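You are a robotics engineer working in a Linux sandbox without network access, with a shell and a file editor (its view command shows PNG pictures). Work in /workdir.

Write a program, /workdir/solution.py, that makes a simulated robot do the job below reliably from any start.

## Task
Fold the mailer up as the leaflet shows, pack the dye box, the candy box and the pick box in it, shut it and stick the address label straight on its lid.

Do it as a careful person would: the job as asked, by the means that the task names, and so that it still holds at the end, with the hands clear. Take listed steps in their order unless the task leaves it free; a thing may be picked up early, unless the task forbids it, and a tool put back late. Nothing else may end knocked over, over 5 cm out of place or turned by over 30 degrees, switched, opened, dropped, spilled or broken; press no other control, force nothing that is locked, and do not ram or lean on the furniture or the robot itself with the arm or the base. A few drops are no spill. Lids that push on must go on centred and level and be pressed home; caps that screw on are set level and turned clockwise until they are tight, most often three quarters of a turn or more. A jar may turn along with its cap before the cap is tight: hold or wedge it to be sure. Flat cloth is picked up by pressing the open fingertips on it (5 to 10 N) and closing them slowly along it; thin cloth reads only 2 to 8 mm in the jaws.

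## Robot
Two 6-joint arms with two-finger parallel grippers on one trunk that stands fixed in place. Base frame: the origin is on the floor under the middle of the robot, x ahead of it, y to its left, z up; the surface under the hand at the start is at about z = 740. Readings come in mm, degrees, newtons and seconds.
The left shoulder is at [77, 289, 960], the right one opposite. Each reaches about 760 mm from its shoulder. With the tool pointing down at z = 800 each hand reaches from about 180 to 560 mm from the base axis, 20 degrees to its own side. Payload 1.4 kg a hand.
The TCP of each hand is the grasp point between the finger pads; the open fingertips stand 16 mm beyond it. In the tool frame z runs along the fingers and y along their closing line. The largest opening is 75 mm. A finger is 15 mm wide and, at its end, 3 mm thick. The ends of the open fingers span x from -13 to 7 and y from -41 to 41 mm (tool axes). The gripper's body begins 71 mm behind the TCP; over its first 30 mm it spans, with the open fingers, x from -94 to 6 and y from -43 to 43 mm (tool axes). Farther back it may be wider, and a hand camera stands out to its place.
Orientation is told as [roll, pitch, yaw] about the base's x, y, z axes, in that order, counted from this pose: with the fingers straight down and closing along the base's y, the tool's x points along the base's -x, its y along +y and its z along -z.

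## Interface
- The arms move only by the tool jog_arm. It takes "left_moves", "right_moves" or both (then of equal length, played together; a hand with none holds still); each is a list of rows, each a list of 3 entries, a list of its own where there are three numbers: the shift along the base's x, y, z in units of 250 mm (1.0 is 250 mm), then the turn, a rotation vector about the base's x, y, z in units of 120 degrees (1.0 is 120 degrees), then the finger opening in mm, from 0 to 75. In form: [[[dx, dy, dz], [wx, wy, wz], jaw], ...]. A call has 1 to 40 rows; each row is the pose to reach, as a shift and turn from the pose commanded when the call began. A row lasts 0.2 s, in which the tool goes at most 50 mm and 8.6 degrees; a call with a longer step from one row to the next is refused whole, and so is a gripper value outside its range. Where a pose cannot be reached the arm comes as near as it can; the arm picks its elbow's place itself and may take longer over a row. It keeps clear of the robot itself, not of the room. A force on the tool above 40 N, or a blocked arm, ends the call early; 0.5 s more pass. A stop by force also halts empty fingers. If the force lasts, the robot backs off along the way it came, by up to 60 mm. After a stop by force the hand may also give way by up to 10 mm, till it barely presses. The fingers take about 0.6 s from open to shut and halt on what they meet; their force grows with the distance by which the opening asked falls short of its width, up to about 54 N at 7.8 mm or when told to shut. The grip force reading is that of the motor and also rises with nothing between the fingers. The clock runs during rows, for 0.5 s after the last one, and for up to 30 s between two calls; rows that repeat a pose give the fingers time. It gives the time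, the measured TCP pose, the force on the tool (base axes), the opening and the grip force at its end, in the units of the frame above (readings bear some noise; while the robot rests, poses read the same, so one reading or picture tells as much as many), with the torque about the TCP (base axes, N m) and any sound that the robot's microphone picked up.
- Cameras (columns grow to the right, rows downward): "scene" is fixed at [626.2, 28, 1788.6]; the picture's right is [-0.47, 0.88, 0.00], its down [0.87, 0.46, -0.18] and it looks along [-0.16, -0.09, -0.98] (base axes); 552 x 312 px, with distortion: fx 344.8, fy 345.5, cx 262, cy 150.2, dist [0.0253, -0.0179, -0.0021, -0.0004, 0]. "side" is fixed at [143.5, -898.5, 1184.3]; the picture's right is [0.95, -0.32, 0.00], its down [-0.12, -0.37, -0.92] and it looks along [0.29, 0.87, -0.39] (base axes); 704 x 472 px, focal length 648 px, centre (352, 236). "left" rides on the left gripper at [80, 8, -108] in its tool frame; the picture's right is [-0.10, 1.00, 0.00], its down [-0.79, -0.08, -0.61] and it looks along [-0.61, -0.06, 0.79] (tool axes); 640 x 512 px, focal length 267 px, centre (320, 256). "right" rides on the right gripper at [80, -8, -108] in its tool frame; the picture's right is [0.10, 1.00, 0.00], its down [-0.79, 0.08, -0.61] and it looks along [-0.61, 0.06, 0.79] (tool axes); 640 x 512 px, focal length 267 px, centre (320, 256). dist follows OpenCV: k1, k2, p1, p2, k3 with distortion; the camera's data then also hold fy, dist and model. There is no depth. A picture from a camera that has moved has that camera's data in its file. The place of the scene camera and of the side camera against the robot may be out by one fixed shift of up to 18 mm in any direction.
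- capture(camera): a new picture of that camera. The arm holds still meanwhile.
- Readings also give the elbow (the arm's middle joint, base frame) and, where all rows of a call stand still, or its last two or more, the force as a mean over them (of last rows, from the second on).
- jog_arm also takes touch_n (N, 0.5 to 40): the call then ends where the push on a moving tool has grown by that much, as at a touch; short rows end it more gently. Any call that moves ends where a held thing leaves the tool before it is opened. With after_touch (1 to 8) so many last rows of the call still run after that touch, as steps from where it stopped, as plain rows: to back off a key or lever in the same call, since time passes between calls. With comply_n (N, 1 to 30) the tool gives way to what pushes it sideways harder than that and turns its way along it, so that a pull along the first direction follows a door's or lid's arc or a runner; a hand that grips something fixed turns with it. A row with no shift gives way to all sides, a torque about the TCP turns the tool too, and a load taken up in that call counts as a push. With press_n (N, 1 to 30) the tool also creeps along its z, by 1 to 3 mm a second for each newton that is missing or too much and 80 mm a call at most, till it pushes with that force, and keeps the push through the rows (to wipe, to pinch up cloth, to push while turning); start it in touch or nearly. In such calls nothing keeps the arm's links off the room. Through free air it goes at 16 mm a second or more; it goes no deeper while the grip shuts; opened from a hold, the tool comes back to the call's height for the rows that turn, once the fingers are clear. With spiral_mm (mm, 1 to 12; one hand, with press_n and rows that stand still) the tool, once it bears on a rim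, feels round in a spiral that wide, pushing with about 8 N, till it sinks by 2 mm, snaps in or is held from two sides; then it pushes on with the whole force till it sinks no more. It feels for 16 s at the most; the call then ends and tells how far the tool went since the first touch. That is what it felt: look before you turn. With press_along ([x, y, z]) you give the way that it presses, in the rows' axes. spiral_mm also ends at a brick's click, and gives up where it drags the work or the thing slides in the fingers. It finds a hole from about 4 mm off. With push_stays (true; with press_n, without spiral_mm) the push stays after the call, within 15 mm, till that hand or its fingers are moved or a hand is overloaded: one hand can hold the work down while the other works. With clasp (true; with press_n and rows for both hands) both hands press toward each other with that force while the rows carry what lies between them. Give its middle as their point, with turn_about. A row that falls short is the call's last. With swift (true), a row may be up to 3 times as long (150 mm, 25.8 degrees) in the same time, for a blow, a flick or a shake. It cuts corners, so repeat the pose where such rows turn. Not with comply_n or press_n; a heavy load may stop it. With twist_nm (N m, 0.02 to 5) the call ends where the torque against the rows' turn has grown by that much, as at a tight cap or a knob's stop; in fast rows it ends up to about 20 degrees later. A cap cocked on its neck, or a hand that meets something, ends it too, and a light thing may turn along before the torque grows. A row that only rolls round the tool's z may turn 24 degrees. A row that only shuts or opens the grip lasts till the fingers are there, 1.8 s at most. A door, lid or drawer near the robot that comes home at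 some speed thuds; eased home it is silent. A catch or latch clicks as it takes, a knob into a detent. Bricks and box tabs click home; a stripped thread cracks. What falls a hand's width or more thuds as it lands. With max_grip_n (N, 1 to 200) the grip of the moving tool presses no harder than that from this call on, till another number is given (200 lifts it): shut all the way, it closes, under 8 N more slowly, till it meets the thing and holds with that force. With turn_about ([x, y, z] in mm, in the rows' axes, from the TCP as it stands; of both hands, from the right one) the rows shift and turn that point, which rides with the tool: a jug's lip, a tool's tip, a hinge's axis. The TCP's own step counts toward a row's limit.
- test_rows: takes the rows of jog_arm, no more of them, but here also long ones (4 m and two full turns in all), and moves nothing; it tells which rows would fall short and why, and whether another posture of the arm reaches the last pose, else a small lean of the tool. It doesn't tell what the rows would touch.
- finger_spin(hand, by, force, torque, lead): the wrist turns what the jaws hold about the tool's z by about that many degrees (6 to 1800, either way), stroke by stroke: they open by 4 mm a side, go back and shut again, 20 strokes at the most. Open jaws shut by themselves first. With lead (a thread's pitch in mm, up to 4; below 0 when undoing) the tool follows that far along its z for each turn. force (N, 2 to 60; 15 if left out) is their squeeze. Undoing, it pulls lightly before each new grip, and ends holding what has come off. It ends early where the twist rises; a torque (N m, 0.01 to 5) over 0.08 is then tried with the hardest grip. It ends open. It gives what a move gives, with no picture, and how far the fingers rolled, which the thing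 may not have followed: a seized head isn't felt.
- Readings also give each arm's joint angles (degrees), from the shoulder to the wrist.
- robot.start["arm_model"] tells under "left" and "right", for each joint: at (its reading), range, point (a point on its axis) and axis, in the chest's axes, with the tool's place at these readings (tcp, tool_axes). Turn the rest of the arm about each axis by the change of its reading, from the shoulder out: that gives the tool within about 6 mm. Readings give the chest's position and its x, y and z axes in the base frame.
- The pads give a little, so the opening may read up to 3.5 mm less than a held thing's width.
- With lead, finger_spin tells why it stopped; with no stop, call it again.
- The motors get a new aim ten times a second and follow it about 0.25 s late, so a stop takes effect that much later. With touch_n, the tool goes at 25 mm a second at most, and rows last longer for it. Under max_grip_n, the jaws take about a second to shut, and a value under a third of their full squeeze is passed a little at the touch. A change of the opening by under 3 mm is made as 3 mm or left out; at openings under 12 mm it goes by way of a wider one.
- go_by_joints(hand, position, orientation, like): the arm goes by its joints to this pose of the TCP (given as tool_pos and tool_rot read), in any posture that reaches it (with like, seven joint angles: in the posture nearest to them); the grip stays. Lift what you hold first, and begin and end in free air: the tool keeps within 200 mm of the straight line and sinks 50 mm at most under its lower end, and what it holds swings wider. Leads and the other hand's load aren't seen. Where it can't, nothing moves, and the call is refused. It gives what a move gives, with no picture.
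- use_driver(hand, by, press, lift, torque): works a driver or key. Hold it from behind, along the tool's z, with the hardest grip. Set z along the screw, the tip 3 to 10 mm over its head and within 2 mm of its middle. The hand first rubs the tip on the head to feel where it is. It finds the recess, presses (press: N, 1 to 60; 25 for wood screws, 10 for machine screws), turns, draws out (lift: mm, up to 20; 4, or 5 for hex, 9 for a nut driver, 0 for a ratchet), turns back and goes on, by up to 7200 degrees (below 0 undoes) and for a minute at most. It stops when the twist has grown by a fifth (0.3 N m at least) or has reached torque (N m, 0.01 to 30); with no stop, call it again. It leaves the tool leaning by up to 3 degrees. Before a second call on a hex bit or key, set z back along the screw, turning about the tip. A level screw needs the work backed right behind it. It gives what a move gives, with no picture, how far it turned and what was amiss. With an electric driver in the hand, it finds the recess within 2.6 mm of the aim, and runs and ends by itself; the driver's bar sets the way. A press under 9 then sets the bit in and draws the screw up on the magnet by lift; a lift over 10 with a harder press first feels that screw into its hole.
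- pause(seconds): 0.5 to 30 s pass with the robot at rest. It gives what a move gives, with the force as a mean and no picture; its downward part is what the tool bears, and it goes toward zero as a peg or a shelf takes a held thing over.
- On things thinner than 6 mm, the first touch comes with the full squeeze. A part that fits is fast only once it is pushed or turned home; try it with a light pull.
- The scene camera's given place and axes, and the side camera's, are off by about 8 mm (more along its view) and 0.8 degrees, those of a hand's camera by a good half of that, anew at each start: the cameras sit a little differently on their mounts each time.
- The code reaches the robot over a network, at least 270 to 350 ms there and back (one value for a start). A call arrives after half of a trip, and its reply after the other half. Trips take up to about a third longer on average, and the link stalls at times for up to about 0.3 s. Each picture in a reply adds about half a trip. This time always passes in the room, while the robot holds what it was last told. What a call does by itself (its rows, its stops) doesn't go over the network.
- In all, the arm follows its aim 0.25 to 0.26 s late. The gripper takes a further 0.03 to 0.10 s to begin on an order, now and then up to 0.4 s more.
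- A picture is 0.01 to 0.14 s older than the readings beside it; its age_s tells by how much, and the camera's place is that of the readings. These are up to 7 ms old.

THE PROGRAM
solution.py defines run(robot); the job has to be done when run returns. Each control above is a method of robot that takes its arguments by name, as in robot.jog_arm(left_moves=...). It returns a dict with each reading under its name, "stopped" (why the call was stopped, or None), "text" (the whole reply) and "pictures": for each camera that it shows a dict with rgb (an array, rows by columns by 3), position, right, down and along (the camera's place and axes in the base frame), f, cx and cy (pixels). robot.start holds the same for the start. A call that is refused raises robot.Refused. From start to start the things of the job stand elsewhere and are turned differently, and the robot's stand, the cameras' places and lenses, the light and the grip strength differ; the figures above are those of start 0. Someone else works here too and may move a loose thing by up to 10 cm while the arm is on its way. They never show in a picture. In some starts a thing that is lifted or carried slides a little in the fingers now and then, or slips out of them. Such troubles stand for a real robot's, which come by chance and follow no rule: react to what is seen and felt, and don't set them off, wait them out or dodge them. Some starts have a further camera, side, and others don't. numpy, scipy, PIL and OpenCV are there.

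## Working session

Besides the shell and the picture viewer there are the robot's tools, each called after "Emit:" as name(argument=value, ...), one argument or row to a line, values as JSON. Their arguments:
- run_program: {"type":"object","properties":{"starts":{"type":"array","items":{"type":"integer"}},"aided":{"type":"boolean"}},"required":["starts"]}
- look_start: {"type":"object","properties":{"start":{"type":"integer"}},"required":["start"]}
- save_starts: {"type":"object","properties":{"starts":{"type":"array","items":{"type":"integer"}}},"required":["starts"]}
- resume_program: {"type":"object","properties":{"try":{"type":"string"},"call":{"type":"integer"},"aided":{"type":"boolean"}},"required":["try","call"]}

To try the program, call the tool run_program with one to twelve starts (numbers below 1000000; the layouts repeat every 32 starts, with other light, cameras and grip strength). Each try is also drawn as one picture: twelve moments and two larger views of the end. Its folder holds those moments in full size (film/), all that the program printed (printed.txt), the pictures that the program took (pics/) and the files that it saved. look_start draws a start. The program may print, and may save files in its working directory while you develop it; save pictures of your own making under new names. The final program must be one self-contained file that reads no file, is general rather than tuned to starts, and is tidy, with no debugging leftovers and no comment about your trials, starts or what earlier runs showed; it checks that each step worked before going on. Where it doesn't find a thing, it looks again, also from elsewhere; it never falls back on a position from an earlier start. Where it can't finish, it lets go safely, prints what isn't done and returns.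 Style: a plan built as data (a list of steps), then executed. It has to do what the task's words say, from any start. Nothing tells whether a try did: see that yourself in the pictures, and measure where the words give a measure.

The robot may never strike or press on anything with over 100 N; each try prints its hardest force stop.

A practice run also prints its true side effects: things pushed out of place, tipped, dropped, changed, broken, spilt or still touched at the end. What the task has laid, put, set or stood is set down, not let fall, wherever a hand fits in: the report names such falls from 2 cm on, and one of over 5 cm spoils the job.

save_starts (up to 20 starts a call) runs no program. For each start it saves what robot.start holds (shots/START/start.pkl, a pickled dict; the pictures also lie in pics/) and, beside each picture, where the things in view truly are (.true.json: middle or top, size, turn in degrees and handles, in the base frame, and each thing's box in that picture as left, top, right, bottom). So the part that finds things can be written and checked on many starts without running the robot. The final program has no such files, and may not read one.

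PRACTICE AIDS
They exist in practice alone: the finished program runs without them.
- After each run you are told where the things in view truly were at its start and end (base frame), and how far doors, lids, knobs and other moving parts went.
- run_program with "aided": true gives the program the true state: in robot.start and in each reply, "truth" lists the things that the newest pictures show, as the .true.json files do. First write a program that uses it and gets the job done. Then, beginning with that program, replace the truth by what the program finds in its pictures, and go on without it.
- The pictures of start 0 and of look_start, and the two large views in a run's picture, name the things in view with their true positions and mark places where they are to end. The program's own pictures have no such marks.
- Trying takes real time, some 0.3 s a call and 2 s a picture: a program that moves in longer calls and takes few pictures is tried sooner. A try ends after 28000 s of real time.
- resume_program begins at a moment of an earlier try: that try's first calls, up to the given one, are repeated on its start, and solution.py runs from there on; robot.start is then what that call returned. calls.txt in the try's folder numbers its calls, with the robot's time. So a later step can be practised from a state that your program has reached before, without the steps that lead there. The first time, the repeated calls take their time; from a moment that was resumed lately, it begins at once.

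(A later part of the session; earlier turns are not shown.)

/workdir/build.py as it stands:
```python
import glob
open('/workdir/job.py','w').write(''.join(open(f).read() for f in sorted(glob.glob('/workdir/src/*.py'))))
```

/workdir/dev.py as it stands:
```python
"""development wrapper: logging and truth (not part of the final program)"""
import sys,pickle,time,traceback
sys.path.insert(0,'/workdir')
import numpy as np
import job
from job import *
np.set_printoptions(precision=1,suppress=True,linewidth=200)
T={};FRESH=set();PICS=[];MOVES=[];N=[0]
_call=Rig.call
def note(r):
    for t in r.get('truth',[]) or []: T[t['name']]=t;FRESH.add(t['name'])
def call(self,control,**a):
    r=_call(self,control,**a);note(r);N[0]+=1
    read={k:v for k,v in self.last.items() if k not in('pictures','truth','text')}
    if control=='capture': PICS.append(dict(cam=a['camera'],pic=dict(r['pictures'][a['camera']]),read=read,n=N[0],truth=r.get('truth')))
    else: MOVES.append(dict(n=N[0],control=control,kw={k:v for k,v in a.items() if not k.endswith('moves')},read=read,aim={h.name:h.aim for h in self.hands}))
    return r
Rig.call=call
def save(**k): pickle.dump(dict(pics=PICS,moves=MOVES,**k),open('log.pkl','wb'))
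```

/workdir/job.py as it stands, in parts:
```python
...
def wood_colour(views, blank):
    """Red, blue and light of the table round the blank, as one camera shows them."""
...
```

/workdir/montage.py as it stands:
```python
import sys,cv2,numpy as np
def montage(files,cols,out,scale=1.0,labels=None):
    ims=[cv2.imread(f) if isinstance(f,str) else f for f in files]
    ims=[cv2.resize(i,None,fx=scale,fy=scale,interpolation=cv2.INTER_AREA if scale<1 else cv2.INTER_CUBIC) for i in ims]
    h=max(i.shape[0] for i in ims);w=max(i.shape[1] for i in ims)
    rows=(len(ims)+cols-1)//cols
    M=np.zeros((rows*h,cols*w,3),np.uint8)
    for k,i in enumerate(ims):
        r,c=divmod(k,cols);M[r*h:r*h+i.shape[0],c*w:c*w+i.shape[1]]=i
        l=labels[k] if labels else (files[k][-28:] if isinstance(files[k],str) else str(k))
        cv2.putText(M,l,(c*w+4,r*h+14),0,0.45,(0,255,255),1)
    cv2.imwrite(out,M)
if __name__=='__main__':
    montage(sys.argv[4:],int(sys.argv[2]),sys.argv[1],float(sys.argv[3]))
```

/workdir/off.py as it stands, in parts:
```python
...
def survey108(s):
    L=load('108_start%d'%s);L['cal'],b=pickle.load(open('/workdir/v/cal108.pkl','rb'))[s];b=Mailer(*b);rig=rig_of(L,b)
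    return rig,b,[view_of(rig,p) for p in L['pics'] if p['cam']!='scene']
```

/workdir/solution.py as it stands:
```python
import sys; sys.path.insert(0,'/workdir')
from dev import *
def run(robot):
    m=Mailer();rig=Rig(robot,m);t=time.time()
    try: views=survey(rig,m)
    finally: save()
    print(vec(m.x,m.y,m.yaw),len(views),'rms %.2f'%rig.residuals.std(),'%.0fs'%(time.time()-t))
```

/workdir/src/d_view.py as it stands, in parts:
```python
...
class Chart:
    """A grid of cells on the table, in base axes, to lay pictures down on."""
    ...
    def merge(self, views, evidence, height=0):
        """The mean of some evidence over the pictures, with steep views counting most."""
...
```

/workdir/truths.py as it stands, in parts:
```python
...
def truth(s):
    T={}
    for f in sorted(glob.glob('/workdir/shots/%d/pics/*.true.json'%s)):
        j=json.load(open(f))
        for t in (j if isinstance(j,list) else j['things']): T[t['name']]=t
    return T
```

```bash
cd /workdir; cat ops7.py ops8.py ops9.py; cat runs/089_start28/solution.py
```

```text
from ops6 import *
def ear_grip(d,h,t0,l0,a=17,b=40):
    e0=now(d,h+' back ear')
    def W(t,j=0,out=0):
        e=e0+(90-e0)*min(1,(t-t0)/30)
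        R=Rx(t)@Ry(90-e)@Rx(l0-t0)@BASE_R;c=A(0,59,1.4)+Rx(t)@A(100+b*cs(e)[0],a,b*cs(e)[1])
        return wp(d,h,c+(8-out)*R[:,2],R,j)
    go=lambda W,**k:d.go(**{h:W},**k)
    go([W(t0,30,90),W(t0,30,40)]);go(W(t0,30),v=80,hold=1);go(W(t0),hold=4,max_grip_n=200);brief(d,'pinch',h)
    return W
def back_up(d,h,t1=36,end=89):
    o=other(h)
    W=ear_grip(d,o,0,-15);swing(d,o,W,np.linspace(0,t1,6),8,hold=4,push_stays=True);brief(d,'up',o);see(d)
    t=now(d,'back wall');W=ear_grip(d,h,t,t-46)
    leave(d,o,by=70);away(d,o);brief(d,'left',h)
    swing(d,h,W,np.linspace(t,end,8),14,hold=6,push_stays=True);brief(d,'up',h);see(d)
def dbg(d,h):
    qc=ik(h,*d.cmd[h]);q=joints(d.last,h)
    print('     e',(d.pos(h)-d.cmd[h][0]).round(),'q',q.round(),'dq',(q-qc),'F',d.force(h).round(),[(k,str(v)[:150]) for k,v in d.last.items() if not k.startswith(('left_','right_','chest','left joints','right joints','stops so')) and k not in('stopped','text','time','truth','pictures')])
def over(d,h,S,r,top=0,N=12,to=None,at=None,wait=0):
    t0=now(d,S.key);go=lambda W,**k:d.go(**{h:W},**k)
    def W(t,j=0,out=0,dz=0):
        R=S.turn(t-90)@S.R;return wp(d,h,S.at+A(0,0,1.4+dz)+S.turn(t)@S.n*r-out*R[:,2],R,j)
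    def carry(to,t):
        d.c,d.Q=A(*to[:2],741),Rz(to[2]);go([W(t,dz=4),W(t,dz=1)],v=80,w=20,hold=1)
    t1=min(t0+6,max(t0,80));z=A(0,0,50)
    p=W(t1,40,55);go([(p[0]+z,*p[1:]),p],hold=1);go(W(t1,40),v=80,hold=1);go(W(t0),hold=4,max_grip_n=200)
    if d.last[h+'_opening']<1: print('missed');return
    if at: go(W(t0,dz=4));carry(at,t0)
    if top:
        swing(d,h,W,np.linspace(t0,top,9),N,hold=6,push_stays=True);brief(d,'top',h);t0=.64*(top-15)
        for k in range(wait): d.r.pause(seconds=30);brief(d,'wait',h)
        swing(d,h,W,np.linspace(top,t0,6),N*.6)
    if to:
        d.go(**{h:(d.cmd[h][0]+A(0,0,12),)},v=50,hold=1);d.anchor(h);carry(to,t0)
    leave(d,h);see(d)
def front_ear(d,h,top=156,r=44):
    def W(e,r=r,z=None):
        z=np.interp(e,[90,150],[28,9]) if z is None else z
        q=A(100,-59,1.4)+Rx(3)@A(r*cs(e)[0]+7*cs(e)[1],r*cs(e)[1]-7*cs(e)[0],z)
        return wp(d,h,q,Ry(5)@Rz(-50)@BASE_R,0)
    go=lambda W,**k:d.go(**{h:W},**k)
    go([W(-40,50,120),W(-40,50,38)]);go([W(e) for e in np.linspace(-10,top,11)],v=50,hold=15);brief(d,'ear',h)
    go([W(e,z=9) for e in(120,95,70)]+[W(60,50,20),W(55,50,120)],v=90,hold=1);see(d)
def push_on(d,h,W,**k):
    for i in range(4):
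        r=d.go(**{h:W},**k)
        if 'left the tool' not in str(r['stopped']): return r
        W=W[-1:]
def sounds(r): return [l for l in r['text'].split('\n') if 'click' in l or 'sound' in l or 'hear' in l]
def side_roll(d,h,v=-22,bk=14):
    def W(ph,de,r,L,j,F=0):
        H=A(103.3,1.4)+70*cs(ph);n=cs(ph+de-90);t=H+3.4*cs(ph+de/2)*2+(r-4)*cs(ph+de)+1.4*n
        return wp(d,h,(t[0],v,t[1]),Rx(bk)@Ry(L)@BASE_R,j,(-F*n[0],0,-F*n[1]),-1)
    T=lambda u,z,L,j,f=-1,F=(0,0,0):wp(d,h,(u,v,z),Rx(bk)@Ry(L)@BASE_R,j,F,f)
    def go(W,tag=None,**k):
        r=push_on(d,h,W if isinstance(W,list) else [W],**k)
        if sounds(r): print(sounds(r))
        if tag: brief(d,tag,h)
    go([T(265,80,30,0),T(268,25,42,0)]);go(T(265,5,42,0),v=60,hold=2)
    go([T(232,5,42,0),W(12,20,50,42,0),W(30,30,52,42,0)],v=50,hold=1)
    go([W(60,40,55,42,30,2),W(80,50,55,42,70,3)],'b',v=50,hold=1)
    go([W(88,68,55,38,75,4)],'c',v=40,hold=1)
    go([W(90,95,55,26,70,4),W(90,115,56,14,64,4)],'d',v=40,hold=1)
    go([T(58,28,-3,52,F=(3,0,-3))],'e',v=40,hold=1)
    go([T(72,22,-12,42)],'f',v=20,hold=1)
    go([T(85,24,-14,31)],'g',v=20,hold=1)
    go([T(95,28,-12,18)],'h',v=20,hold=2)
    go([T(95,30,0,6)],'i',v=20,hold=3)
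    go([T(92,30,0,16)],'j',v=20,hold=3)
    go(T(88,30,0,26),hold=3);go(T(88,120,0,26));see(d)
def side_roll(d,h,v=-22,bk=26):
    def W(ph,de,r,L,j,F=0,bk=bk):
        H=A(103.3,1.4)+70*cs(ph);n=cs(ph+de-90);t=H+3.4*cs(ph+de/2)*2+(r-4)*cs(ph+de)+1.4*n
        return wp(d,h,(t[0],v,t[1]),Rx(bk)@Ry(L)@BASE_R,j,(-F*n[0],0,-F*n[1]),-1)
    T=lambda u,z,L,j,f=-1,F=(0,0,0),bk=bk:wp(d,h,(u,v,z),Rx(bk)@Ry(L)@BASE_R,j,F,f)
    def go(W,tag=None,**k):
        r=push_on(d,h,W if isinstance(W,list) else [W],**k)
        if sounds(r): print(sounds(r))
        if tag: brief(d,tag,h)
    go([T(265,80,30,0,bk=10),T(268,25,42,0,bk=10)]);go(T(265,5,42,0,bk=10),v=60,hold=2)
    go([T(232,5,42,0,bk=10),W(12,20,50,42,0,bk=10),W(30,30,52,42,0,bk=14)],v=50,hold=1)
    go([W(60,40,53,42,30,2,bk=22),W(80,50,53,42,70,3)],'b',v=50,hold=1)
    go([W(88,68,50,38,72,4)],'c',v=40,hold=1)
    go([W(90,95,50,26,66,4),W(90,115,52,14,58,4)],'d',v=40,hold=1)
    go([T(60,32,4,47,F=(3,0,-3))],'e',v=40,hold=1)
    go([T(72,26,0,34)],'f',v=20,hold=1)
    go([T(85,25,-3,22)],'g',v=20,hold=1)
    go([T(95,27,-3,10)],'h',v=20,hold=2)
    go([T(96,27,0,3)],'i',v=20,hold=3)
    go([T(92,27,0,16)],'j',v=20,hold=3)
    go(T(80,30,0,44),hold=3);go(T(80,120,0,44));see(d)
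def side_roll(d,h,v=-22,bk=26):
    def W(ph,de,r,L,j,F=0,bk=bk):
        H=A(103.3,1.4)+70*cs(ph);n=cs(ph+de-90);t=H+6.8*cs(ph+max(de/4,min(90,de-42)))+r*cs(ph+de)+1.4*n
        return wp(d,h,(t[0],v,t[1]),Rx(bk)@Ry(L)@BASE_R,j,(-F*n[0],0,-F*n[1]),-1)
    T=lambda u,z,L,j,f=-1,F=(0,0,0),bk=bk:wp(d,h,(u,v,z),Rx(bk)@Ry(L)@BASE_R,j,F,f)
    def go(W,tag=None,**k):
        r=push_on(d,h,W if isinstance(W,list) else [W],**k)
        if sounds(r): print(sounds(r))
        if tag: brief(d,tag,h)
    go([T(265,80,30,0,bk=10),T(268,25,42,0,bk=10)]);go(T(265,5,42,0,bk=10),v=60,hold=2)
    go([T(232,5,42,0,bk=10),W(12,20,45,42,0,bk=10),W(30,30,40,42,0,3,bk=14)],v=50,hold=1)
    go([W(60,36,30,42,30,5,bk=22),W(86,42,24,42,60,6)],'b',v=50,hold=1)
    go([W(90,65,27,38,56,8)],'c',v=30,hold=1)
    go([W(90,95,32,30,48,8)],'d',v=30,hold=1)
    go([W(90,120,38,16,45,7)],'e',v=30,hold=1)
    go([W(90,145,46,4,37,6)],'f',v=30,hold=1)
    go([T(82,22,-3,25,F=(3,0,0))],'g',v=20,hold=1)
    go([T(95,24,-3,10)],'h',v=20,hold=2)
    go([T(96,24,0,3)],'i',v=20,hold=3)
    go([T(92,24,0,16)],'j',v=20,hold=3)
    go(T(80,30,0,44),hold=3);go(T(80,120,0,44));see(d)
def side_roll(d,h,v=-20,bk=27):
    def W(ph,de,r,L,j,F=0,bk=bk):
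        H=A(103.3,1.4)+70*cs(ph);n=cs(ph+de-90);t=H+6.8*cs(ph+max(de/4,min(90,de-42)))+r*cs(ph+de)+1.4*n
        return wp(d,h,(t[0],v,t[1]),Rx(bk)@Ry(L)@BASE_R,j,(-F*n[0],0,-F*n[1]),-1)
    T=lambda u,z,L,j,f=-1,F=(0,0,0),bk=bk:wp(d,h,(u,v,z),Rx(bk)@Ry(L)@BASE_R,j,F,f)
    def go(W,tag=None,**k):
        r=push_on(d,h,W if isinstance(W,list) else [W],**k)
        if tag: brief(d,tag,h)
        return r
    go([T(265,80,30,0,bk=10),T(268,25,42,0,bk=10)]);go(T(265,5,42,0,bk=10),v=60,hold=2)
    go([T(232,5,42,0,bk=10),W(12,20,45,42,0,bk=10),W(30,30,40,42,0,3,bk=14)],v=50,hold=1)
    go([W(60,36,30,42,30,5,bk=22),W(86,42,24,42,60,6)],'b',v=50,hold=1);d.look()
    go([W(90,65,27,38,56,8),W(90,95,32,30,48,8),W(90,120,38,16,45,7),W(90,145,46,4,37,6)],'f',v=30,hold=1)
    go([T(82,24,-3,25,F=(3,0,0)),T(95,28,-3,10),T(96,30,0,3)],'i',v=20,hold=2)
    go(T(100,30,0,14,0),hold=3);d.look()
    go(T(100,31,0,0,0),'sq',hold=6,max_grip_n=7)
    r=go(T(100,29,0,0,0,(0,0,-22)),'down',v=10,hold=3)
    go(T(100,30,0,0,0,(0,0,-8)),hold=3,max_grip_n=200);see(d)
def ear_grip(d,h,t0,l0,a=26,b=37):
    e0=now(d,h+' back ear')
    def W(t,j=0,out=0):
        e=e0+(90-e0)*min(1,(t-t0)/30)
        R=Rx(t)@Ry(90-e)@Rx(l0-t0)@BASE_R;c=A(0,59,1.4)+Rx(t)@A(100+b*cs(e)[0],a,b*cs(e)[1])
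        return wp(d,h,c+(8-out)*R[:,2],R,j)
    go=lambda W,**k:d.go(**{h:W},**k)
    go([W(t0,30,90),W(t0,30,40)]);go(W(t0,30),v=80,hold=1);go(W(t0),hold=4,max_grip_n=200);brief(d,'pinch',h)
    return W
def front_ear(d,h,top=150,r=32,z=30):
    e0=now(d,h+' front ear');y0=max(e0,14)
    def W(e,y=None,j=0,dz=0):
        q=A(100,-59,1.4)+Rx(4)@A(r*cs(e)[0],r*cs(e)[1],z+dz)
        return wp(d,h,q,Rx(4)@Rz((e if y is None else y)-90)@BASE_R,j)
    go=lambda W,**k:d.go(**{h:W},**k)
    go([W(e0,y0,56,80),W(e0,y0,56)],hold=1);go(W(y0,y0,10),v=20);go(W(y0),hold=4,max_grip_n=200);brief(d,'pinch',h)
    go([W(e) for e in np.linspace(y0,top,12)],hold=10);brief(d,'ear',h)
    go([W(e) for e in np.linspace(top,87,6)]);go(W(87,j=24),hold=3);go(W(87,j=24,dz=80));see(d)
from ops7 import *
def ear_sweep(d,h,top=158,r=40,bk=20):
    e0=now(d,h+' back ear')
    def W(e,r=r,F=0):
        n=cs(e+90);t=A(100,1.4)+r*cs(e)-3*n
        return wp(d,h,(t[0],92,t[1]+2),Rx(bk)@Ry(np.interp(e,[60,150],[25,8]))@BASE_R,0,(F*n[0],0,F*n[1]))
    go=lambda W,**k:d.go(**{h:W},**k)
    p=W(35,62);go([(p[0]+A(0,0,70),*p[1:]),p]);go([W(e,F=max(0,(e-70)/13)) for e in np.linspace(50,top,9)],v=50,hold=8);brief(d,'ear',h)
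    go([W(e) for e in(130,100,75)]+[W(65,70),W(70,120)],v=90)
def shift(d,h,dx,dy=0):
    d.go(**{h:(d.cmd[h][0]+A(dx,dy,0),)},v=40,hold=2,press_n=10,press_along=DOWN,push_stays=True);see(d)
def wall_press(d,h,v=-15,N=28,u=98,bk=8):
    W=lambda z,N=0:wp(d,h,(u,v,z),Rx(bk)@Rz(90)@BASE_R,0,(0,0,-N))
    d.go(**{h:[W(130),W(84)]},hold=1);d.go(**{h:W(74,3)},v=30,hold=1);brief(d,'on',h)
    for n in(10,18,26,34):
        r=d.go(**{h:W(73,n)},v=20,hold=3);brief(d,'N%d %s %s'%(n,r.get('heard'),d.force(h).round()),h)
        if r.get('heard'): break
    d.go(**{h:W(120)});see(d)
def wall_hold(d,h,v=-15,bk=25):
    W=lambda z,j,N=0:wp(d,h,(100,v,z),Rx(bk)@BASE_R,j,(0,0,-N))
    d.go(**{h:[W(120,34),W(85,34)]},hold=1);d.go(**{h:W(48,34)},v=80,hold=1);d.go(**{h:W(48,0)},hold=4,max_grip_n=200);d.go(**{h:W(48,0,8)},hold=1);brief(d,'hold',h)
def side_roll(d,h,v=-20,bk=27):
    def W(ph,de,r,L,j,F=0,bk=bk):
        H=A(103.3,1.4)+70*cs(ph);n=cs(ph+de-90);t=H+6.8*cs(ph+max(de/4,min(90,de-42)))+r*cs(ph+de)+1.4*n
        return wp(d,h,(t[0],v,t[1]),Rx(bk)@Ry(L)@BASE_R,j,(-F*n[0],0,-F*n[1]),-1)
    T=lambda u,z,L,j,f=-1,F=(0,0,0),bk=bk:wp(d,h,(u,v,z),Rx(bk)@Ry(L)@BASE_R,j,F,f)
    def go(W,tag=None,**k):
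        r=push_on(d,h,W if isinstance(W,list) else [W],**k)
        if tag: brief(d,tag,h)
        return r
    go([T(265,80,30,0,bk=10),T(268,25,42,0,bk=10)]);go(T(265,5,42,0,bk=10),v=60,hold=2)
    go([T(232,5,42,0,bk=10),W(12,20,45,42,0,bk=10),W(30,30,40,42,0,3,bk=14)],v=50,hold=1)
    go([W(60,36,30,42,30,5,bk=22),W(86,42,24,42,60,6)],'b',v=50,hold=1);d.look()
    go([W(90,65,27,38,56,8),W(90,95,32,30,48,8),W(90,120,38,16,45,7),W(90,145,46,4,37,6)],'f',v=30,hold=1)
    go([T(82,24,-3,25,F=(3,0,0)),T(95,28,-3,10),T(96,30,0,3)],'i',v=20,hold=2)
    go(T(100,30,0,30,0),hold=3);go(T(100,110,0,30,0));d.anchor(h);see(d)
def lid_v(d,z):
    b=90-now(d,'back wall');l=b-now(d,'lid');return 59+70.2*cs(b)[1]+(z-71.6)*np.tan(rad(l))
def wing(d,h,top=158,r=40,z=138,L=68):
    vl=lid_v(d,z)
    def W(a,r=r,c=None):
        t=A(92.5,vl)+r*A(cs(a)[0],-cs(a)[1])+np.interp(a,[0,90,150],[3.4,2,1.4])*A(cs(a)[1],cs(a)[0])
        c=np.interp(a,[100,135],[12,0]) if c is None else c;j=max(0,vl+1.4+c-t[1])
        F=np.interp(a,[0,90,160],[0,5,3])
        return wp(d,h,(t[0],t[1],z),Ry(L)@Rz(90)@BASE_R,j,(-F,0,0),-1)
    go=lambda W,**k:d.go(**{h:W},**k)
    p=W(-12,90);go([(p[0]+A(0,0,60),*p[1:]),p]);go(W(-22),v=80,hold=1)
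    go([W(a) for a in np.linspace(-10,90,8)],v=40,hold=1);brief(d,'w90',h)
    go([W(a) for a in np.linspace(100,top,7)],v=30,hold=8);brief(d,'wtop',h)
    go([W(a) for a in np.linspace(top,70,7)]+[W(60,70)],v=50,hold=1);d.up(h,60);see(d)
def wall_free(d,h,by=85):
    d.go(**{h:(None,None,30)},hold=3);d.anchor(h);d.go(**{h:(d.cmd[h][0]-by*d.cmd[h][1][:,2],)},v=100);d.up(h,30)
def front_hold(d,h,u=65,out=25):
    W=lambda z,j,N=0:wp(d,h,(u+(z-45)*.45,-59.5,z),Ry(out)@Rz(90)@BASE_R,j,(0,0,-N))
    d.go(**{h:[W(120,30),W(85,30)]},hold=1);d.go(**{h:W(45,30)},v=80,hold=1);d.go(**{h:W(45,0)},hold=4,max_grip_n=200);d.go(**{h:W(45,0,8)},hold=1);brief(d,'hold',h)
def flap_pinch(d,h,out=45,u=45,r=36,top=78,back=20):
    l0=now(d,'lid')+now(d,'back wall')-90;f0=now(d,'tuck flap')+l0
    def W(a,l=l0,j=0,o=0):
        R=Rx(a)@Ry(out)@Rz(90)@BASE_R;return wp(d,h,A(u,59,71.6)+Rx(l)@A(0,0,114.4)+Rx(a)@A(0,0,r)-o*R[:,2],R,j)
    go=lambda W,**k:d.go(**{h:W},**k)
    p=W(f0,j=44,o=70);go([(d.cmd[h][0]*A(1,1,0)+A(0,0,p[0][2]),),p]);go(W(f0,j=44),v=80,hold=1);go(W(f0),hold=4,max_grip_n=200);brief(d,'pinch',h)
    go([W(f0+(top-f0)*t,l0-back*t) for t in np.linspace(0,1,8)],hold=8);brief(d,'flap',h)
    go([W(top-(top-52)*t,(l0-back)*(1-t)) for t in np.linspace(0,1,4)]);go(W(52,0,30),hold=3);go(W(52,0,30,70));see(d)
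def flap_die(d,h,top=150,r=44,u=25,out=25):
    l0=now(d,'lid')+now(d,'back wall')-90
    def W(a,r=r,dz=0):
        t=Rx(a)@A(0,1.4,r);c=np.interp(a,[60,110],[8,0]);j=1.4+c-t[1]
        return wp(d,h,A(u,59,71.6)+Rx(l0)@(A(0,0,114.4+dz+lowest(Ry(out)@Rz(90)@BASE_R))+t),Rx(l0)@Ry(out)@Rz(90)@BASE_R,j,(0,0,-np.interp(a,[50,100,150],[0,9,7])),-1)
    go=lambda W,**k:d.go(**{h:W},**k)
    go([W(60,dz=70),W(60,dz=25)]);go([W(a) for a in np.linspace(60,100,5)],v=30,hold=1);brief(d,'d100',h)
    go([W(a) for a in np.linspace(110,top,5)],v=30,hold=6);brief(d,'dtop',h)
    go([W(a) for a in np.linspace(top,70,7)]+[W(70,dz=40)],v=60);see(d)
def tuck(d,h,u=10,out=12):
    def W(b,f,a,r,dz=0,F=0):
        e=A(-cs(b)[1],cs(b)[0]);K=A(59,71.6)+114.4*e;P1=K-a*e+1.4*cs(b);P2=K+r*A(-cs(b+f)[1],cs(b+f)[0])+1.4*cs(b+f);y=P1-P2
        return wp(d,h,(u,P2[0],P2[1]+dz),Rx(np.degrees(np.arctan2(y[1],y[0])))@Ry(out+13*max(0,1-b/40))@Rz(90)@BASE_R,np.hypot(*y),(0,0,-F),-1)
    def T(b,j,v=-12,F=5,bk=5):
        return wp(d,h,(u,v,73+(59-v)*np.tan(rad(90-b))+1),Rx(bk)@Ry(out)@Rz(90)@BASE_R,j,(0,0,-F),1)
    go=lambda W,**k:d.go(**{h:W},**k)
    p=W(0,90,0,42);p=(p[0]+A(8,0,0),p[1],58)
    go([(p[0]+A(0,0,60),*p[1:]),(p[0]+A(0,0,15),*p[1:])]);go([W(0,100,8,42,F=3),W(0,113,17,42,F=5)],v=30,hold=1);brief(d,'t0',h)
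    go([W(b,113,17+b*.4,42-b*.08,F=5) for b in np.linspace(0,30,4)],v=40,hold=1);brief(d,'t30',h)
    go([W(b,113,17+b*.4,42-b*.08,F=5) for b in np.linspace(30,55,4)],v=40,hold=1);brief(d,'t55',h)
    go([W(b,112,17+b*.4,42-b*.1,F=5) for b in np.linspace(55,67,3)],v=30,hold=1);brief(d,'t67',h)
    go([T(68,72,-5,bk=15)],v=30,hold=1);brief(d,'open',h)
    go([T(80,72,-10),T(90,72,-12,14,0)],v=30,hold=3);brief(d,'shut',h)
    d.up(h,60);see(d)
def tuck(d,h,u=10,out=12):
    def W(b,f,a,r,dz=0,F=0,c=0):
        e=A(-cs(b)[1],cs(b)[0]);K=A(59,71.6)+114.4*e;P1=K-a*e+(1.4+c)*cs(b);P2=K+r*A(-cs(b+f)[1],cs(b+f)[0])+1.4*cs(b+f);y=P1-P2
        return wp(d,h,(u,P2[0],P2[1]+dz),Rx(np.degrees(np.arctan2(y[1],y[0])))@Ry(out+13*max(0,1-b/40))@Rz(90)@BASE_R,np.hypot(*y),(0,0,-F),-1)
    def T(b,j,v=-12,F=5,bk=5):
        return wp(d,h,(u,v,73+(59-v)*np.tan(rad(90-b))+1),Rx(bk)@Ry(out)@Rz(90)@BASE_R,j,(0,0,-F),1)
    go=lambda W,**k:d.go(**{h:W},**k)
    go([W(0,90,0,44,60,c=10),W(0,90,0,44,15,c=10)]);go([W(0,100,10,44,F=3,c=8),W(0,108,17,44,F=5,c=4),W(0,113,20,44,F=5)],v=30,hold=2);brief(d,'t0',h)
    go([W(b,113,20+b*.35,44-b*.1,F=5) for b in np.linspace(0,30,4)],v=40,hold=1);brief(d,'t30',h)
    go([W(b,113,20+b*.35,44-b*.1,F=5) for b in np.linspace(30,55,4)],v=40,hold=1);brief(d,'t55',h)
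    go([W(b,112,20+b*.35,44-b*.12,F=5) for b in np.linspace(55,67,3)],v=30,hold=1);brief(d,'t67',h)
    go([T(68,72,-5,bk=15)],v=30,hold=1);brief(d,'open',h)
    go([T(80,72,-10),T(90,72,-12,14,0)],v=30,hold=3);brief(d,'shut',h)
    d.up(h,60);see(d)
def lab(d,tag):
    d.cap('side');d.cap('scene');t=d.T['address label'];print(tag,{k:v for k,v in t.items() if k not in('name','box')},'j',d.last['right_opening'],d.force('right'),'address label' in d.fresh)
def label_take(d,h='right',lean=62,deep=14):
    t=d.T['address label'];d.c,d.Q=A(*t['centre']),Rz(t['yaw']);R=Rx(lean)@Rz(90)@BASE_R
    W=lambda v,z,j:wp(d,h,(0,v,75+z),R,j)
    go=lambda W,**k:d.go(**{h:W},**k);v=-47.5+deep
    go([W(v-50,70,30),W(v-40,5,30)],hold=1);go(W(v-3,0,30),v=50,hold=2);lab(d,'around')
    go(W(v,0,0),v=30,hold=4,max_grip_n=200);lab(d,'pinched')
    go([W(v-10,10,0),W(v-40,30,0)],v=30,hold=1);lab(d,'pulling')
    go([W(v-70,60,0),W(v-70,110,0)],v=50,hold=1);lab(d,'free')
def label_take(d,h='right',lean=60,deep=12,th=80):
    t=d.T['address label'];d.c,d.Q=A(*t['centre']),Rz(t['yaw'])
    W=lambda v,z,j,l=lean:wp(d,h,(0,v,75+z),Rx(l)@Rz(90)@BASE_R,j)
    go=lambda W,**k:d.go(**{h:W},**k);v=-47.5+deep;L=-17.5-v
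    go([W(v-50,70,30),W(v-40,5,30)],hold=1);go(W(v-3,2,30),v=50,hold=2)
    go(W(v,3,0),v=30,hold=4,max_grip_n=200);lab(d,'pinched')
    P=lambda s,a,l:W(-17.5+s-(L+s)*cs(a)[0],(L+s)*cs(a)[1],0,l)
    go([P(0,40,52),P(3,65,45),P(10,th,45)],v=20,hold=1);lab(d,'peel')
    go([P(35,th,45)],v=20,hold=1);lab(d,'peel')
    go([P(60,th,45)],v=20,hold=1);lab(d,'peel')
    go([P(85,th,45)],v=20,hold=1);lab(d,'peel')
    go([W(20,130,0,60)],v=50,hold=5);lab(d,'free')
from ops8 import *
def lrep(d,tag,h='right'):
    d.cap('side');t=d.T['address label'];print(tag,d.tip(h).round(),'P',d.push(h).round(),t['centre'],t['yaw'],t['tilt'],t['foot_top_z'],d.last[h+'_opening'],d.T.get('mailer lid',{}).get('centre'))
def label_take(d,h='right',lean=55,u=34,r=15):
    t=d.T['address label'];d.c,d.Q=A(*t['centre']),Rz(t['yaw']);go=lambda W,**k:d.go(**{h:W},**k)
    def W(j,back=0,up=0,roll=0):
        p=A(15.8,0,75)+Ry(-roll)@(A(u-15.8,-15.8,0)+Rx(lean)@A(0,0,r))
        return wp(d,h,p+A(0,-back,up),Ry(-roll)@Rx(lean)@Rz(90)@BASE_R,j)
    go([W(44,40,70),W(44,35,0)],hold=1);go(W(44),v=50,hold=2);lrep(d,'around')
    go(W(0),hold=6,max_grip_n=200);lrep(d,'pinched')
    go([W(0,roll=10),W(0,0,4,20)],v=10,w=10,hold=2);lrep(d,'rolled')
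    go([W(0,0,25,20),W(0,20,70,0)],v=30,hold=2);lrep(d,'free')
def label_put(d,c,yaw,h='right',lean=65,u=34,r=15):
    d.c,d.Q=A(*c),Rz(yaw);go=lambda W,**k:d.go(**{h:W},**k)
    def W(j,up=0,back=0,N=0): return wp(d,h,A(u,-15.8-back,73.5+up)+Rx(lean)@A(0,0,r),Rx(lean)@Rz(90)@BASE_R,j,(0,0,-N))
    go([W(0,90),W(0,45)],hold=3);lrep(d,'over');d.cap('scene')
    go(W(0,20),v=20,hold=2);lrep(d,'20');go(W(0,8),v=20,hold=2);lrep(d,'8');go(W(0,0,0,5),v=20,hold=4);lrep(d,'0')
    go(W(10,2),hold=4);lrep(d,'open');go(W(10,8,25),v=20,hold=2);lrep(d,'back');go(W(10,60,40));lrep(d,'away')
def label_press(d,h='right'):
    go=lambda W,**k:d.go(**{h:W},**k);W=lambda u,v,z,N=0:wp(d,h,(u,v,73+z),Rx(10)@BASE_R,0,(0,0,-N))
    go(W(0,0,50))
    for u,v in((0,0),(0,32),(-32,32),(-32,0),(-32,-32),(0,-32),(32,-32),(32,0),(32,32)):
        go([W(u,v,14),W(u,v,4),W(u,v,0,9),W(u,v,0,9)],v=40,hold=3);lrep(d,'press');go(W(u,v,14))
    go(W(32,0,100));lrep(d,'done');d.cap('scene')
def label_put(d,c,yaw,h='right',lean=68,u=34,r=15):
    d.c,d.Q=A(*c),Rz(yaw);go=lambda W,**k:d.go(**{h:W},**k)
    def W(j,up=0,back=0,N=0): return wp(d,h,A(u,-15.8-7-back,72+up)+Rx(lean)@A(0,0,r),Rx(lean)@Rz(90)@BASE_R,j,(0,0,-N))
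    L=lambda z,N=0:wp(d,'left',(34,12,72+z),Ry(25)@BASE_R,0,(0,0,-N))
    go([W(0,90),W(0,55)],hold=3);d.go(left=L(120));lrep(d,'over');d.cap('scene');d.cap('left')
    go(W(0,8),v=20,hold=2);lrep(d,'8');go(W(0,1,0,2),v=20,hold=4);lrep(d,'0')
    d.go(left=L(15),hold=1);d.go(left=L(0,10),v=30,hold=3);lrep(d,'held','left');d.cap('left')
    go(W(10,3),hold=4);lrep(d,'open')
    for b in(5,10,15,25): go(W(10,3+b*.4,b),v=20,hold=2);lrep(d,'back')
    go(W(10,60,40));lrep(d,'away');d.go(left=[L(20),L(100)]);away(d,'left')
def label_press(d,h='right'):
    go=lambda W,**k:d.go(**{h:W},**k);W=lambda u,v,z,N=0:wp(d,h,(u,v,73+z),Rx(10)@BASE_R,0,(0,0,-N))
    go(W(0,0,50))
    for u,v in((0,0),(0,32),(-32,32),(-32,0),(-32,-32),(0,-32),(32,-32),(32,0),(32,32)):
        go([W(u,v,14),W(u,v,4),W(u,v,0,9),W(u,v,0,9)],v=40,hold=3);go(W(u,v,14))
    go(W(32,0,100));lrep(d,'done');d.cap('right');away(d,h);d.cap('scene')
import sys; sys.path.insert(0,'/workdir')
from ops8 import *
def run(robot):
    d=Rig(robot);h='left';v=-20;bk=27
    d.c,d.Q=A(391,-9,742),Rz(-92)
    def W(ph,de,r,L,j,F=0,bk=bk):
        H=A(103.3,1.4)+70*cs(ph);n=cs(ph+de-90);t=H+6.8*cs(ph+max(de/4,min(90,de-42)))+r*cs(ph+de)+1.4*n
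        return wp(d,h,(t[0],v,t[1]),Rx(bk)@Ry(L)@BASE_R,j,(-F*n[0],0,-F*n[1]),-1)
    T=lambda u,z,L,j,f=-1,F=(0,0,0),bk=bk,v=v:wp(d,h,(u,v,z),Rx(bk)@Ry(L)@BASE_R,j,F,f)
    d.cmd[h]=W(90,145,46,4,37,6)[:2];d.jaw[h]=37;d.jaw['right']=0
    def go(W,tag=None,**k):
        r=push_on(d,h,W if isinstance(W,list) else [W],**k)
        if tag: brief(d,tag,h)
        return r
    go([T(82,24,-3,25,F=(3,0,0))],'g',v=20,hold=2)
    go([T(90,28,-2,15,F=(2,0,0),bk=24)],'h',v=20,hold=2)
    go(T(100,32,0,0,0,bk=22),'sq',v=20,hold=6,max_grip_n=12)
    for k in range(3):
        r=go((None,),'down',hold=6,press_n=24,press_along=DOWN,push_stays=True)
        if r.get('heard'): break
    see(d)
```

```bash
cd /workdir; cat ops3.py | head -30; grep -n "def wp" -A6 ops4.py; cat kin.py | head -80; cat truths.py; python3 - <<'E'
import truths
for s in range(32):
    t=truths.truth(s)
    m=t['mailer']
    def f(n):
        x=t.get(n)
        return '%s(%d,%d,%d)'%(n.split()[0][:4],x['centre'][0],x['centre'][1],x['yaw']) if x else ''
    print(s,' '.join(f(n) for n in t if not n.startswith('mailer ') and 'centre' in t[n]))
E
```

```text
from ops2 import *
QUIET=False
def brief(d,tag,h):
    d.cap('side')
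    if tag in('sq','tu') and QUIET: return
    j=d.jaw[h];d.jaw[h]=d.last[h+'_opening'];I=lambda x:','.join('%.0f'%k for k in x)
    print(tag,I(d.tip(h,-1)),I(d.tip(h,1)),'L',I(d.ang(h)),'P',I(d.push(h)),'j%.1f'%d.last[h+'_opening'],d.angles());d.jaw[h]=j
FRONT=site(1,69.5,.5,(0,1,0),lambda r,z,a:(75,-59-r,z,90,8,-a))
EAR=site(-1,53.5,5,(-1,0,0),lambda r,z,a:(100+r,85,z,0,-a,12))
SIDE_=site(-1,67.2,3,(-1,0,0),lambda r,z,a:(180.1+r,-10,z,0,-a,5))
def ratchet(d,h,at,top=40,last=50,N=20,g=11,n=8,once=False,tilts=(3,4.2,1.8,5.4,.6)):
    J=min(75,at.L+12);r0=at.L-J+at.gap;r1=min(r0+2,-3)
    def W(a,j,N=0,fp=1,jc=None,z=2.8,r=r1):
        p,R,_=d.wf(h,(*at(r,z,a),j,at.f),np.array(at.push)*N*.25*(fp>0)+A(0,0,-N),fp*at.f);return p,R,j if jc is None else jc
    go=lambda W,**k:d.go(**{h:W},**k);jaw=lambda:d.last[h+'_opening']
    for b in tilts:
        go([W(-b,J,z=70,r=r0),W(-b,J,z=16,r=r0)],hold=1)
        z=1.8+d.settle(h,lambda dz:W(-b,J,N,0,z=1.8+dz,r=r0),N)
        j=at.L-r1-2;go(W(-b,j,N,0,at.L-15,z),hold=6,max_grip_n=g);brief(d,'sq',h)
        if jaw()>at.L-8:
            go([W(a,j,N,1,at.L-15,z) for a in np.linspace(-b,top,9)],w=20,hold=1);brief(d,'tu',h)
            if jaw()>at.L-10: break
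        go((None,None,J),hold=2,max_grip_n=200);d.up(h,40);see(d)
    else: return
    for k in range(n):
        go([W(a,j,N*.6,1,d.jaw[h],z) for a in np.linspace(top,top*.5,4)],w=30)
        go([W(top*.5,J,N*.5,1,J,z)]*3+[W(a,J,N*.5,1,J,z) for a in np.linspace(top*.5,-2,4)],w=30,hold=1,max_grip_n=200)
        if once: d.up(h,60);see(d);return
        j=at.L-5;go(W(-2,j,N,1,0,z),hold=7,max_grip_n=g);brief(d,'sq',h);j=jaw()
        if j<at.L*.6: break
30:def wp(d,h,tip,R,jaw,F=(0,0,0),f=0,jc=None):
31-    """tip of finger f at tip with local orientation R (right-hand frame, mirrored for the left)"""
32-    tip=A(*tip);p=tip-R@A(0,-f*jaw/2,TIP);F=A(*F)
33-    if h=='left': p,tip,F,R=MIR@p,MIR@tip,MIR@F,MIR@R@np.diag([1,-1.,1])
34-    c=A(*d.c[:2],740);return (*to_cmd_f(h,c+d.Q@p,d.Q@R,d.off[h],d.Q@F,c+d.Q@tip),jaw if jc is None else jc)
35-def Rx(a): return rv([a,0,0])
36-def Ry(a): return rv([0,a,0])
from lib import *
SIDE={'left':1,'right':-1}
LIM=np.array([[-148,173],[-88,118],[2,175],[-88,88],[2,178],[-118,118]],float)
def chain(h):
    s=SIDE[h]
    P=np.array([[60,300*s,960],[80,300*s,960],[80,300*s,1224],[20,300*s,1469],[20,300*s,1543],[20,300*s,1543]],float)
    Ax=np.array([[0,0,-s],[0,1,0],[0,1,0],[0,1,0],[-s,0,0],[0,1,0]],float)
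    return P,Ax,A(64,133.7*s,1543),np.array([[1,0,0],[0,0,-s],[0,s,0]],float)
def fk(h,q,full=False):
    P,Ax,p,R=chain(h); Q=np.eye(3);t=np.zeros(3);pts=[];ax=[]
    for i in range(6):
        pts.append(Q@P[i]+t);ax.append(Q@Ax[i])
        r=rv(Ax[i]*q[i]); t=t+Q@(P[i]-r@P[i]);Q=Q@r
    return (Q@p+t,Q@R,np.array(pts),np.array(ax)) if full else (Q@p+t,Q@R)
def ik(h,p,R):
    s=SIDE[h];W=p-166.3*R[:,2]-44*R[:,0]-A(60,300*s,960)
    az=np.arctan2(W[1],W[0]);e=A(np.cos(az),np.sin(az),0);n=A(-e[1],e[0],0)
    z=R[:,2];q5=np.degrees(np.arccos(np.clip(-s*z@n,-1,1)))
    pitch=np.arctan2(z@e,z[2])%(2*np.pi)
    r=W@e-20-74*np.sin(pitch);u=W[2]-74*np.cos(pitch);D=np.hypot(r,u);L1,L2=264,np.hypot(60,245)
    c=(D*D-L1*L1-L2*L2)/(2*L1*L2)
    if abs(c)>1: return None
    b=np.arccos(c);q2=np.arctan2(r,u)-np.arctan2(L2*np.sin(b),L1+L2*np.cos(b));q3=b+np.arctan2(60,245)
    x0=e*np.cos(pitch)-A(0,0,np.sin(pitch))
    q6=-s*np.degrees(np.arctan2(np.cross(x0,R[:,0])@z,x0@R[:,0]))
    return A(-s*np.degrees(az),np.degrees(q2),np.degrees(q3),np.degrees(pitch-q2-q3),q5,q6)
def margin(h,p,R):
    q=ik(h,np.asarray(p,float),R)
    if q is None: return -99
    return min((q-LIM[:,0]).min(),(LIM[:,1]-q).min(),q[2]-22)
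def joints(r,h): return np.delete(np.array(r[h+'_joint angles']),2)
if __name__=='__main__':
    for s in (0,7,13):
        d=pickle.load(open(f'shots/{s}/start.pkl','rb'))
        for h in HANDS:
            q=joints(d,h);p,R=fk(h,q);print(p-d[h+'_tool_pos'],to_rpy(R)-d[h+'_tool_rot'],ik(h,p,R)-q)
    for pitch in (30,15,0,-15,-30,-45,-60,-75,-90):
        for z in (756,830,900):
            ok=[r for r in range(0,900,10) if margin('right',A(60+r,-300,z),rpy([0,pitch,0]))>2]
            print(pitch,z,(ok[0],ok[-1]) if ok else None,end=' | ')
        print()
KP=A(320,320,320,36,15,12)
OFF28={'left':A(-0.15,1.14,-1.06,0.82,0.91,0.31),'right':A(-0.41,1.,-0.91,1.01,0.31,0.78)}
def to_cmd(h,p,R,off):
    q=ik(h,p,R)
    if q is None: print('unreachable',h,p);return p,R
    return fk(h,q-off)
def to_true(h,p,R,off): return fk(h,ik(h,p,R)+off)
def to_cmd_f(h,p,R,off,F,at):
    """command that brings the tool to p,R while it pushes with F (N) at the point at"""
    q=ik(h,p,R)
    if q is None: print('unreachable',h,p);return p,R
    _,_,P,Ax=fk(h,q,True);tau=(np.cross((at-P)/1000,F)*Ax).sum(1)
    return fk(h,q-off+np.degrees(tau/KP))
def est_force(h,pc,Rc,p,R,at):
    """force that the tool exerts at a point, from how far the joints trail the command"""
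    q=ik(h,p,R)
    if q is None or ik(h,pc,Rc) is None: return np.zeros(3)
    tau=np.radians(ik(h,pc,Rc)-q)*KP;_,_,P,Ax=fk(h,q,True);J=np.cross(Ax,(at-P)/1000);w=1/A(1,1,1,.15,.1,.1)
    return np.linalg.lstsq(J*w[:,None],tau*w,rcond=None)[0]
def within_reach(h,p,R):
    """the pose itself, or the nearest one pitched about the fingertips that the arm reaches"""
    if margin(h,p,R)>.5: return p,R,0
    tip=p+16*R[:,2];e=tip-A(60,300*SIDE[h],0);n=A(-e[1],e[0],0)/np.hypot(e[0],e[1])
    for k in range(1,60):
        for s in(1,-1):
            Q=rv(n*s*k)@R;q=tip-16*Q[:,2]
            if margin(h,q,Q)>.5: return q,Q,s*k
    return p,R,99
def to_cmd_f(h,p,R,off,F,at):
    p,R,k=within_reach(h,p,R)
    q=ik(h,p,R);_,_,P,Ax=fk(h,q,True);tau=(np.cross((at-P)/1000,F)*Ax).sum(1)
    return fk(h,q-off+np.degrees(tau/KP))
def to_cmd(h,p,R,off): return to_cmd_f(h,p,R,off,np.zeros(3),p)
Dev.clamp=staticmethod(within_reach)
import json,glob
def truth(s):
    T={}
    for f in sorted(glob.glob('/workdir/shots/%d/pics/*.true.json'%s)):
        j=json.load(open(f))
        for t in (j if isinstance(j,list) else j['things']): T[t['name']]=t
    return T
0 mail(522,-44,79) dye(301,245,-142) cand(424,231,67) pick(357,-392,43) addr(571,-367,-100)
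1 mail(521,-17,122) dye(288,94,103) cand(382,253,-131) pick(309,-342,108) addr(439,-350,-115)
2 mail(328,-88,-100) dye(214,207,-166) cand(497,121,-159) pick(346,-429,7) addr(457,-404,-84)
3 mail(424,-26,-99) dye(614,205,-121) cand(496,313,-177) pick(371,-345,-115) addr(547,-272,-117)
4 mail(340,-74,-57) dye(239,252,-1) cand(354,263,7) pick(340,-382,66) addr(516,-380,-90)
5 mail(392,-123,-113) dye(354,125,36) cand(649,111,-82) pick(461,-430,54) addr(598,-422,-88)
6 mail(320,-88,-102) dye(570,247,-51) cand(506,139,84) pick(473,-372,-20) addr(575,-322,-87)
7 mail(313,-97,-90) dye(461,221,178) cand(470,99,-95) pick(462,-398,-116) addr(569,-409,-86) fres(340,306,-90) pulp(304,368,-90) rack(257,505,-90) wate(382,488,-90)
8 mail(321,-42,-112) dye(275,214,9) cand(523,136,75) pick(423,-359,168) addr(535,-357,-112) fres(340,306,-90)
9 mail(363,-172,-86) dye(545,92,-158) cand(645,35,-104) pick(450,-480,39) addr(625,-429,-97) fres(390,318,-90) rack(307,455,-90)
10 mail(358,-62,-99) dye(394,256,-81) cand(494,225,2) pick(413,-400,53) addr(598,-321,-117)
11 mail(370,-152,-73) dye(285,148,-68) cand(459,101,-118) pick(292,-436,4) addr(571,-407,-78)
12 mail(309,-67,-104) dye(260,243,75) cand(500,174,101) pick(354,-398,-79) addr(518,-306,-90)
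13 mail(318,-29,-107) dye(301,263,-6) cand(534,268,-99) pick(375,-296,-152) addr(583,-328,-71)
14 mail(476,-186,14) dye(282,76,-79) cand(692,82,125) pick(341,-442,95) addr(537,-398,-88) labe(572,-397,-88)
15 mail(478,-156,-108) dye(541,154,-116) cand(685,100,16) pick(513,-445,111) addr(698,-420,-94) fres(490,306,-90) rack(407,505,-90) pulp(454,368,-90)
16 mail(433,-197,-97) dye(414,159,-140) cand(656,110,-68) pick(399,-512,164) addr(681,-429,-86) fres(368,257,-90)
17 mail(417,-70,-64) dye(339,260,-129) cand(452,275,-16) pick(337,-327,-145) addr(631,-251,-73)
18 mail(354,-52,-74) dye(370,246,-12) cand(491,242,-127) pick(468,-352,160) addr(573,-320,-86)
19 mail(275,-99,-71) dye(326,264,16) cand(488,242,-106) pick(222,-395,-68) addr(420,-352,-98)
20 mail(370,-91,-109) dye(326,147,-26) cand(590,70,-169) pick(384,-417,-176) addr(651,-428,-86)
21 mail(451,-50,-105) dye(407,215,-179) cand(524,254,-17) pick(507,-326,22) addr(652,-317,-74) fres(418,406,-90)
22 mail(423,-106,-106) dye(630,135,164) cand(529,224,15) pick(443,-392,-120) addr(698,-410,-89) fres(368,368,-90)
23 mail(373,-153,-113) dye(385,154,4) cand(627,125,-72) pick(483,-460,-81) addr(632,-425,-118)
24 mail(379,-37,-121) dye(259,203,169) cand(372,237,-92) pick(290,-337,-31) addr(485,-357,-103)
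25 mail(381,-57,-88) dye(292,290,80) cand(541,200,72) pick(265,-307,70) addr(562,-318,-86)
26 mail(371,-60,-111) dye(516,242,-37) cand(326,183,8) pick(283,-394,111) addr(616,-345,-111)
27 mail(320,-134,-99) dye(214,136,129) cand(519,64,-149) pick(203,-453,71) addr(449,-407,-101)
28 mail(398,-48,-91) dye(297,176,-103) cand(419,259,-114) pick(312,-389,175) addr(557,-285,-121)
29 mail(331,-44,-89) dye(292,270,-143) cand(452,290,154) pick(266,-345,47) addr(457,-257,-96)
30 mail(432,31,-89) dye(293,299,-114) cand(564,330,77) pick(403,-301,-86) addr(575,-278,-76)
31 mail(339,-15,-75) dye(251,311,-152) cand(364,309,137) pick(271,-282,162) addr(481,-283,-83)
```

View /workdir/start0/pics/000_side.png

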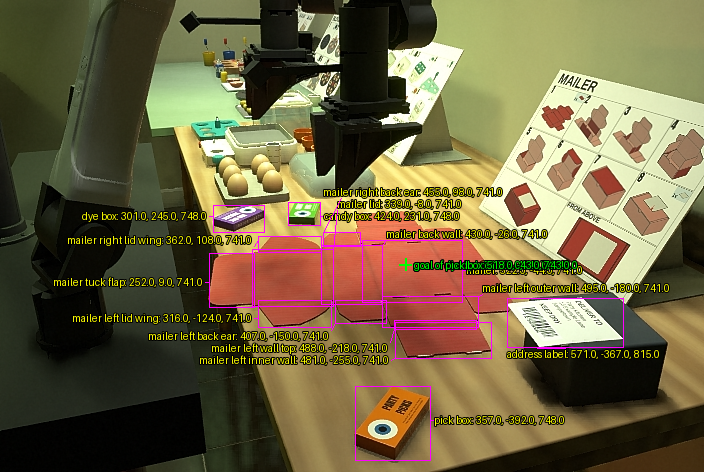

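```bash
cd /workdir; cat > t.py <<'E'
from off import *
ims=[]
for s in (2,19,15,0):
    rig,b,views=survey108(s)
    for side in (1,-1):
        own=[v for v in views if v.side==side];w=wood_colour(own,b)
        for v in own: v.wood=w
    ch=Chart()
    rgb=np.dstack([ch.merge(views,lambda v:v.rgb[...,k]) for k in (2,1,0)]).astype(np.uint8)
    f=ch.merge(views,bare)
    ims+= [np.hstack([rgb.transpose(1,0,2)[::-1,::-1],np.dstack([(f*255).astype(np.uint8).T[::-1,::-1]]*3)])]
cv2.imwrite('v/a.png',np.vstack([np.hstack(ims[:2]),np.hstack(ims[2:])]))
E
python3 build.py; time python3 t.py
```

```text
real	0m3.911s
user	0m3.380s
sys	0m0.629s
```

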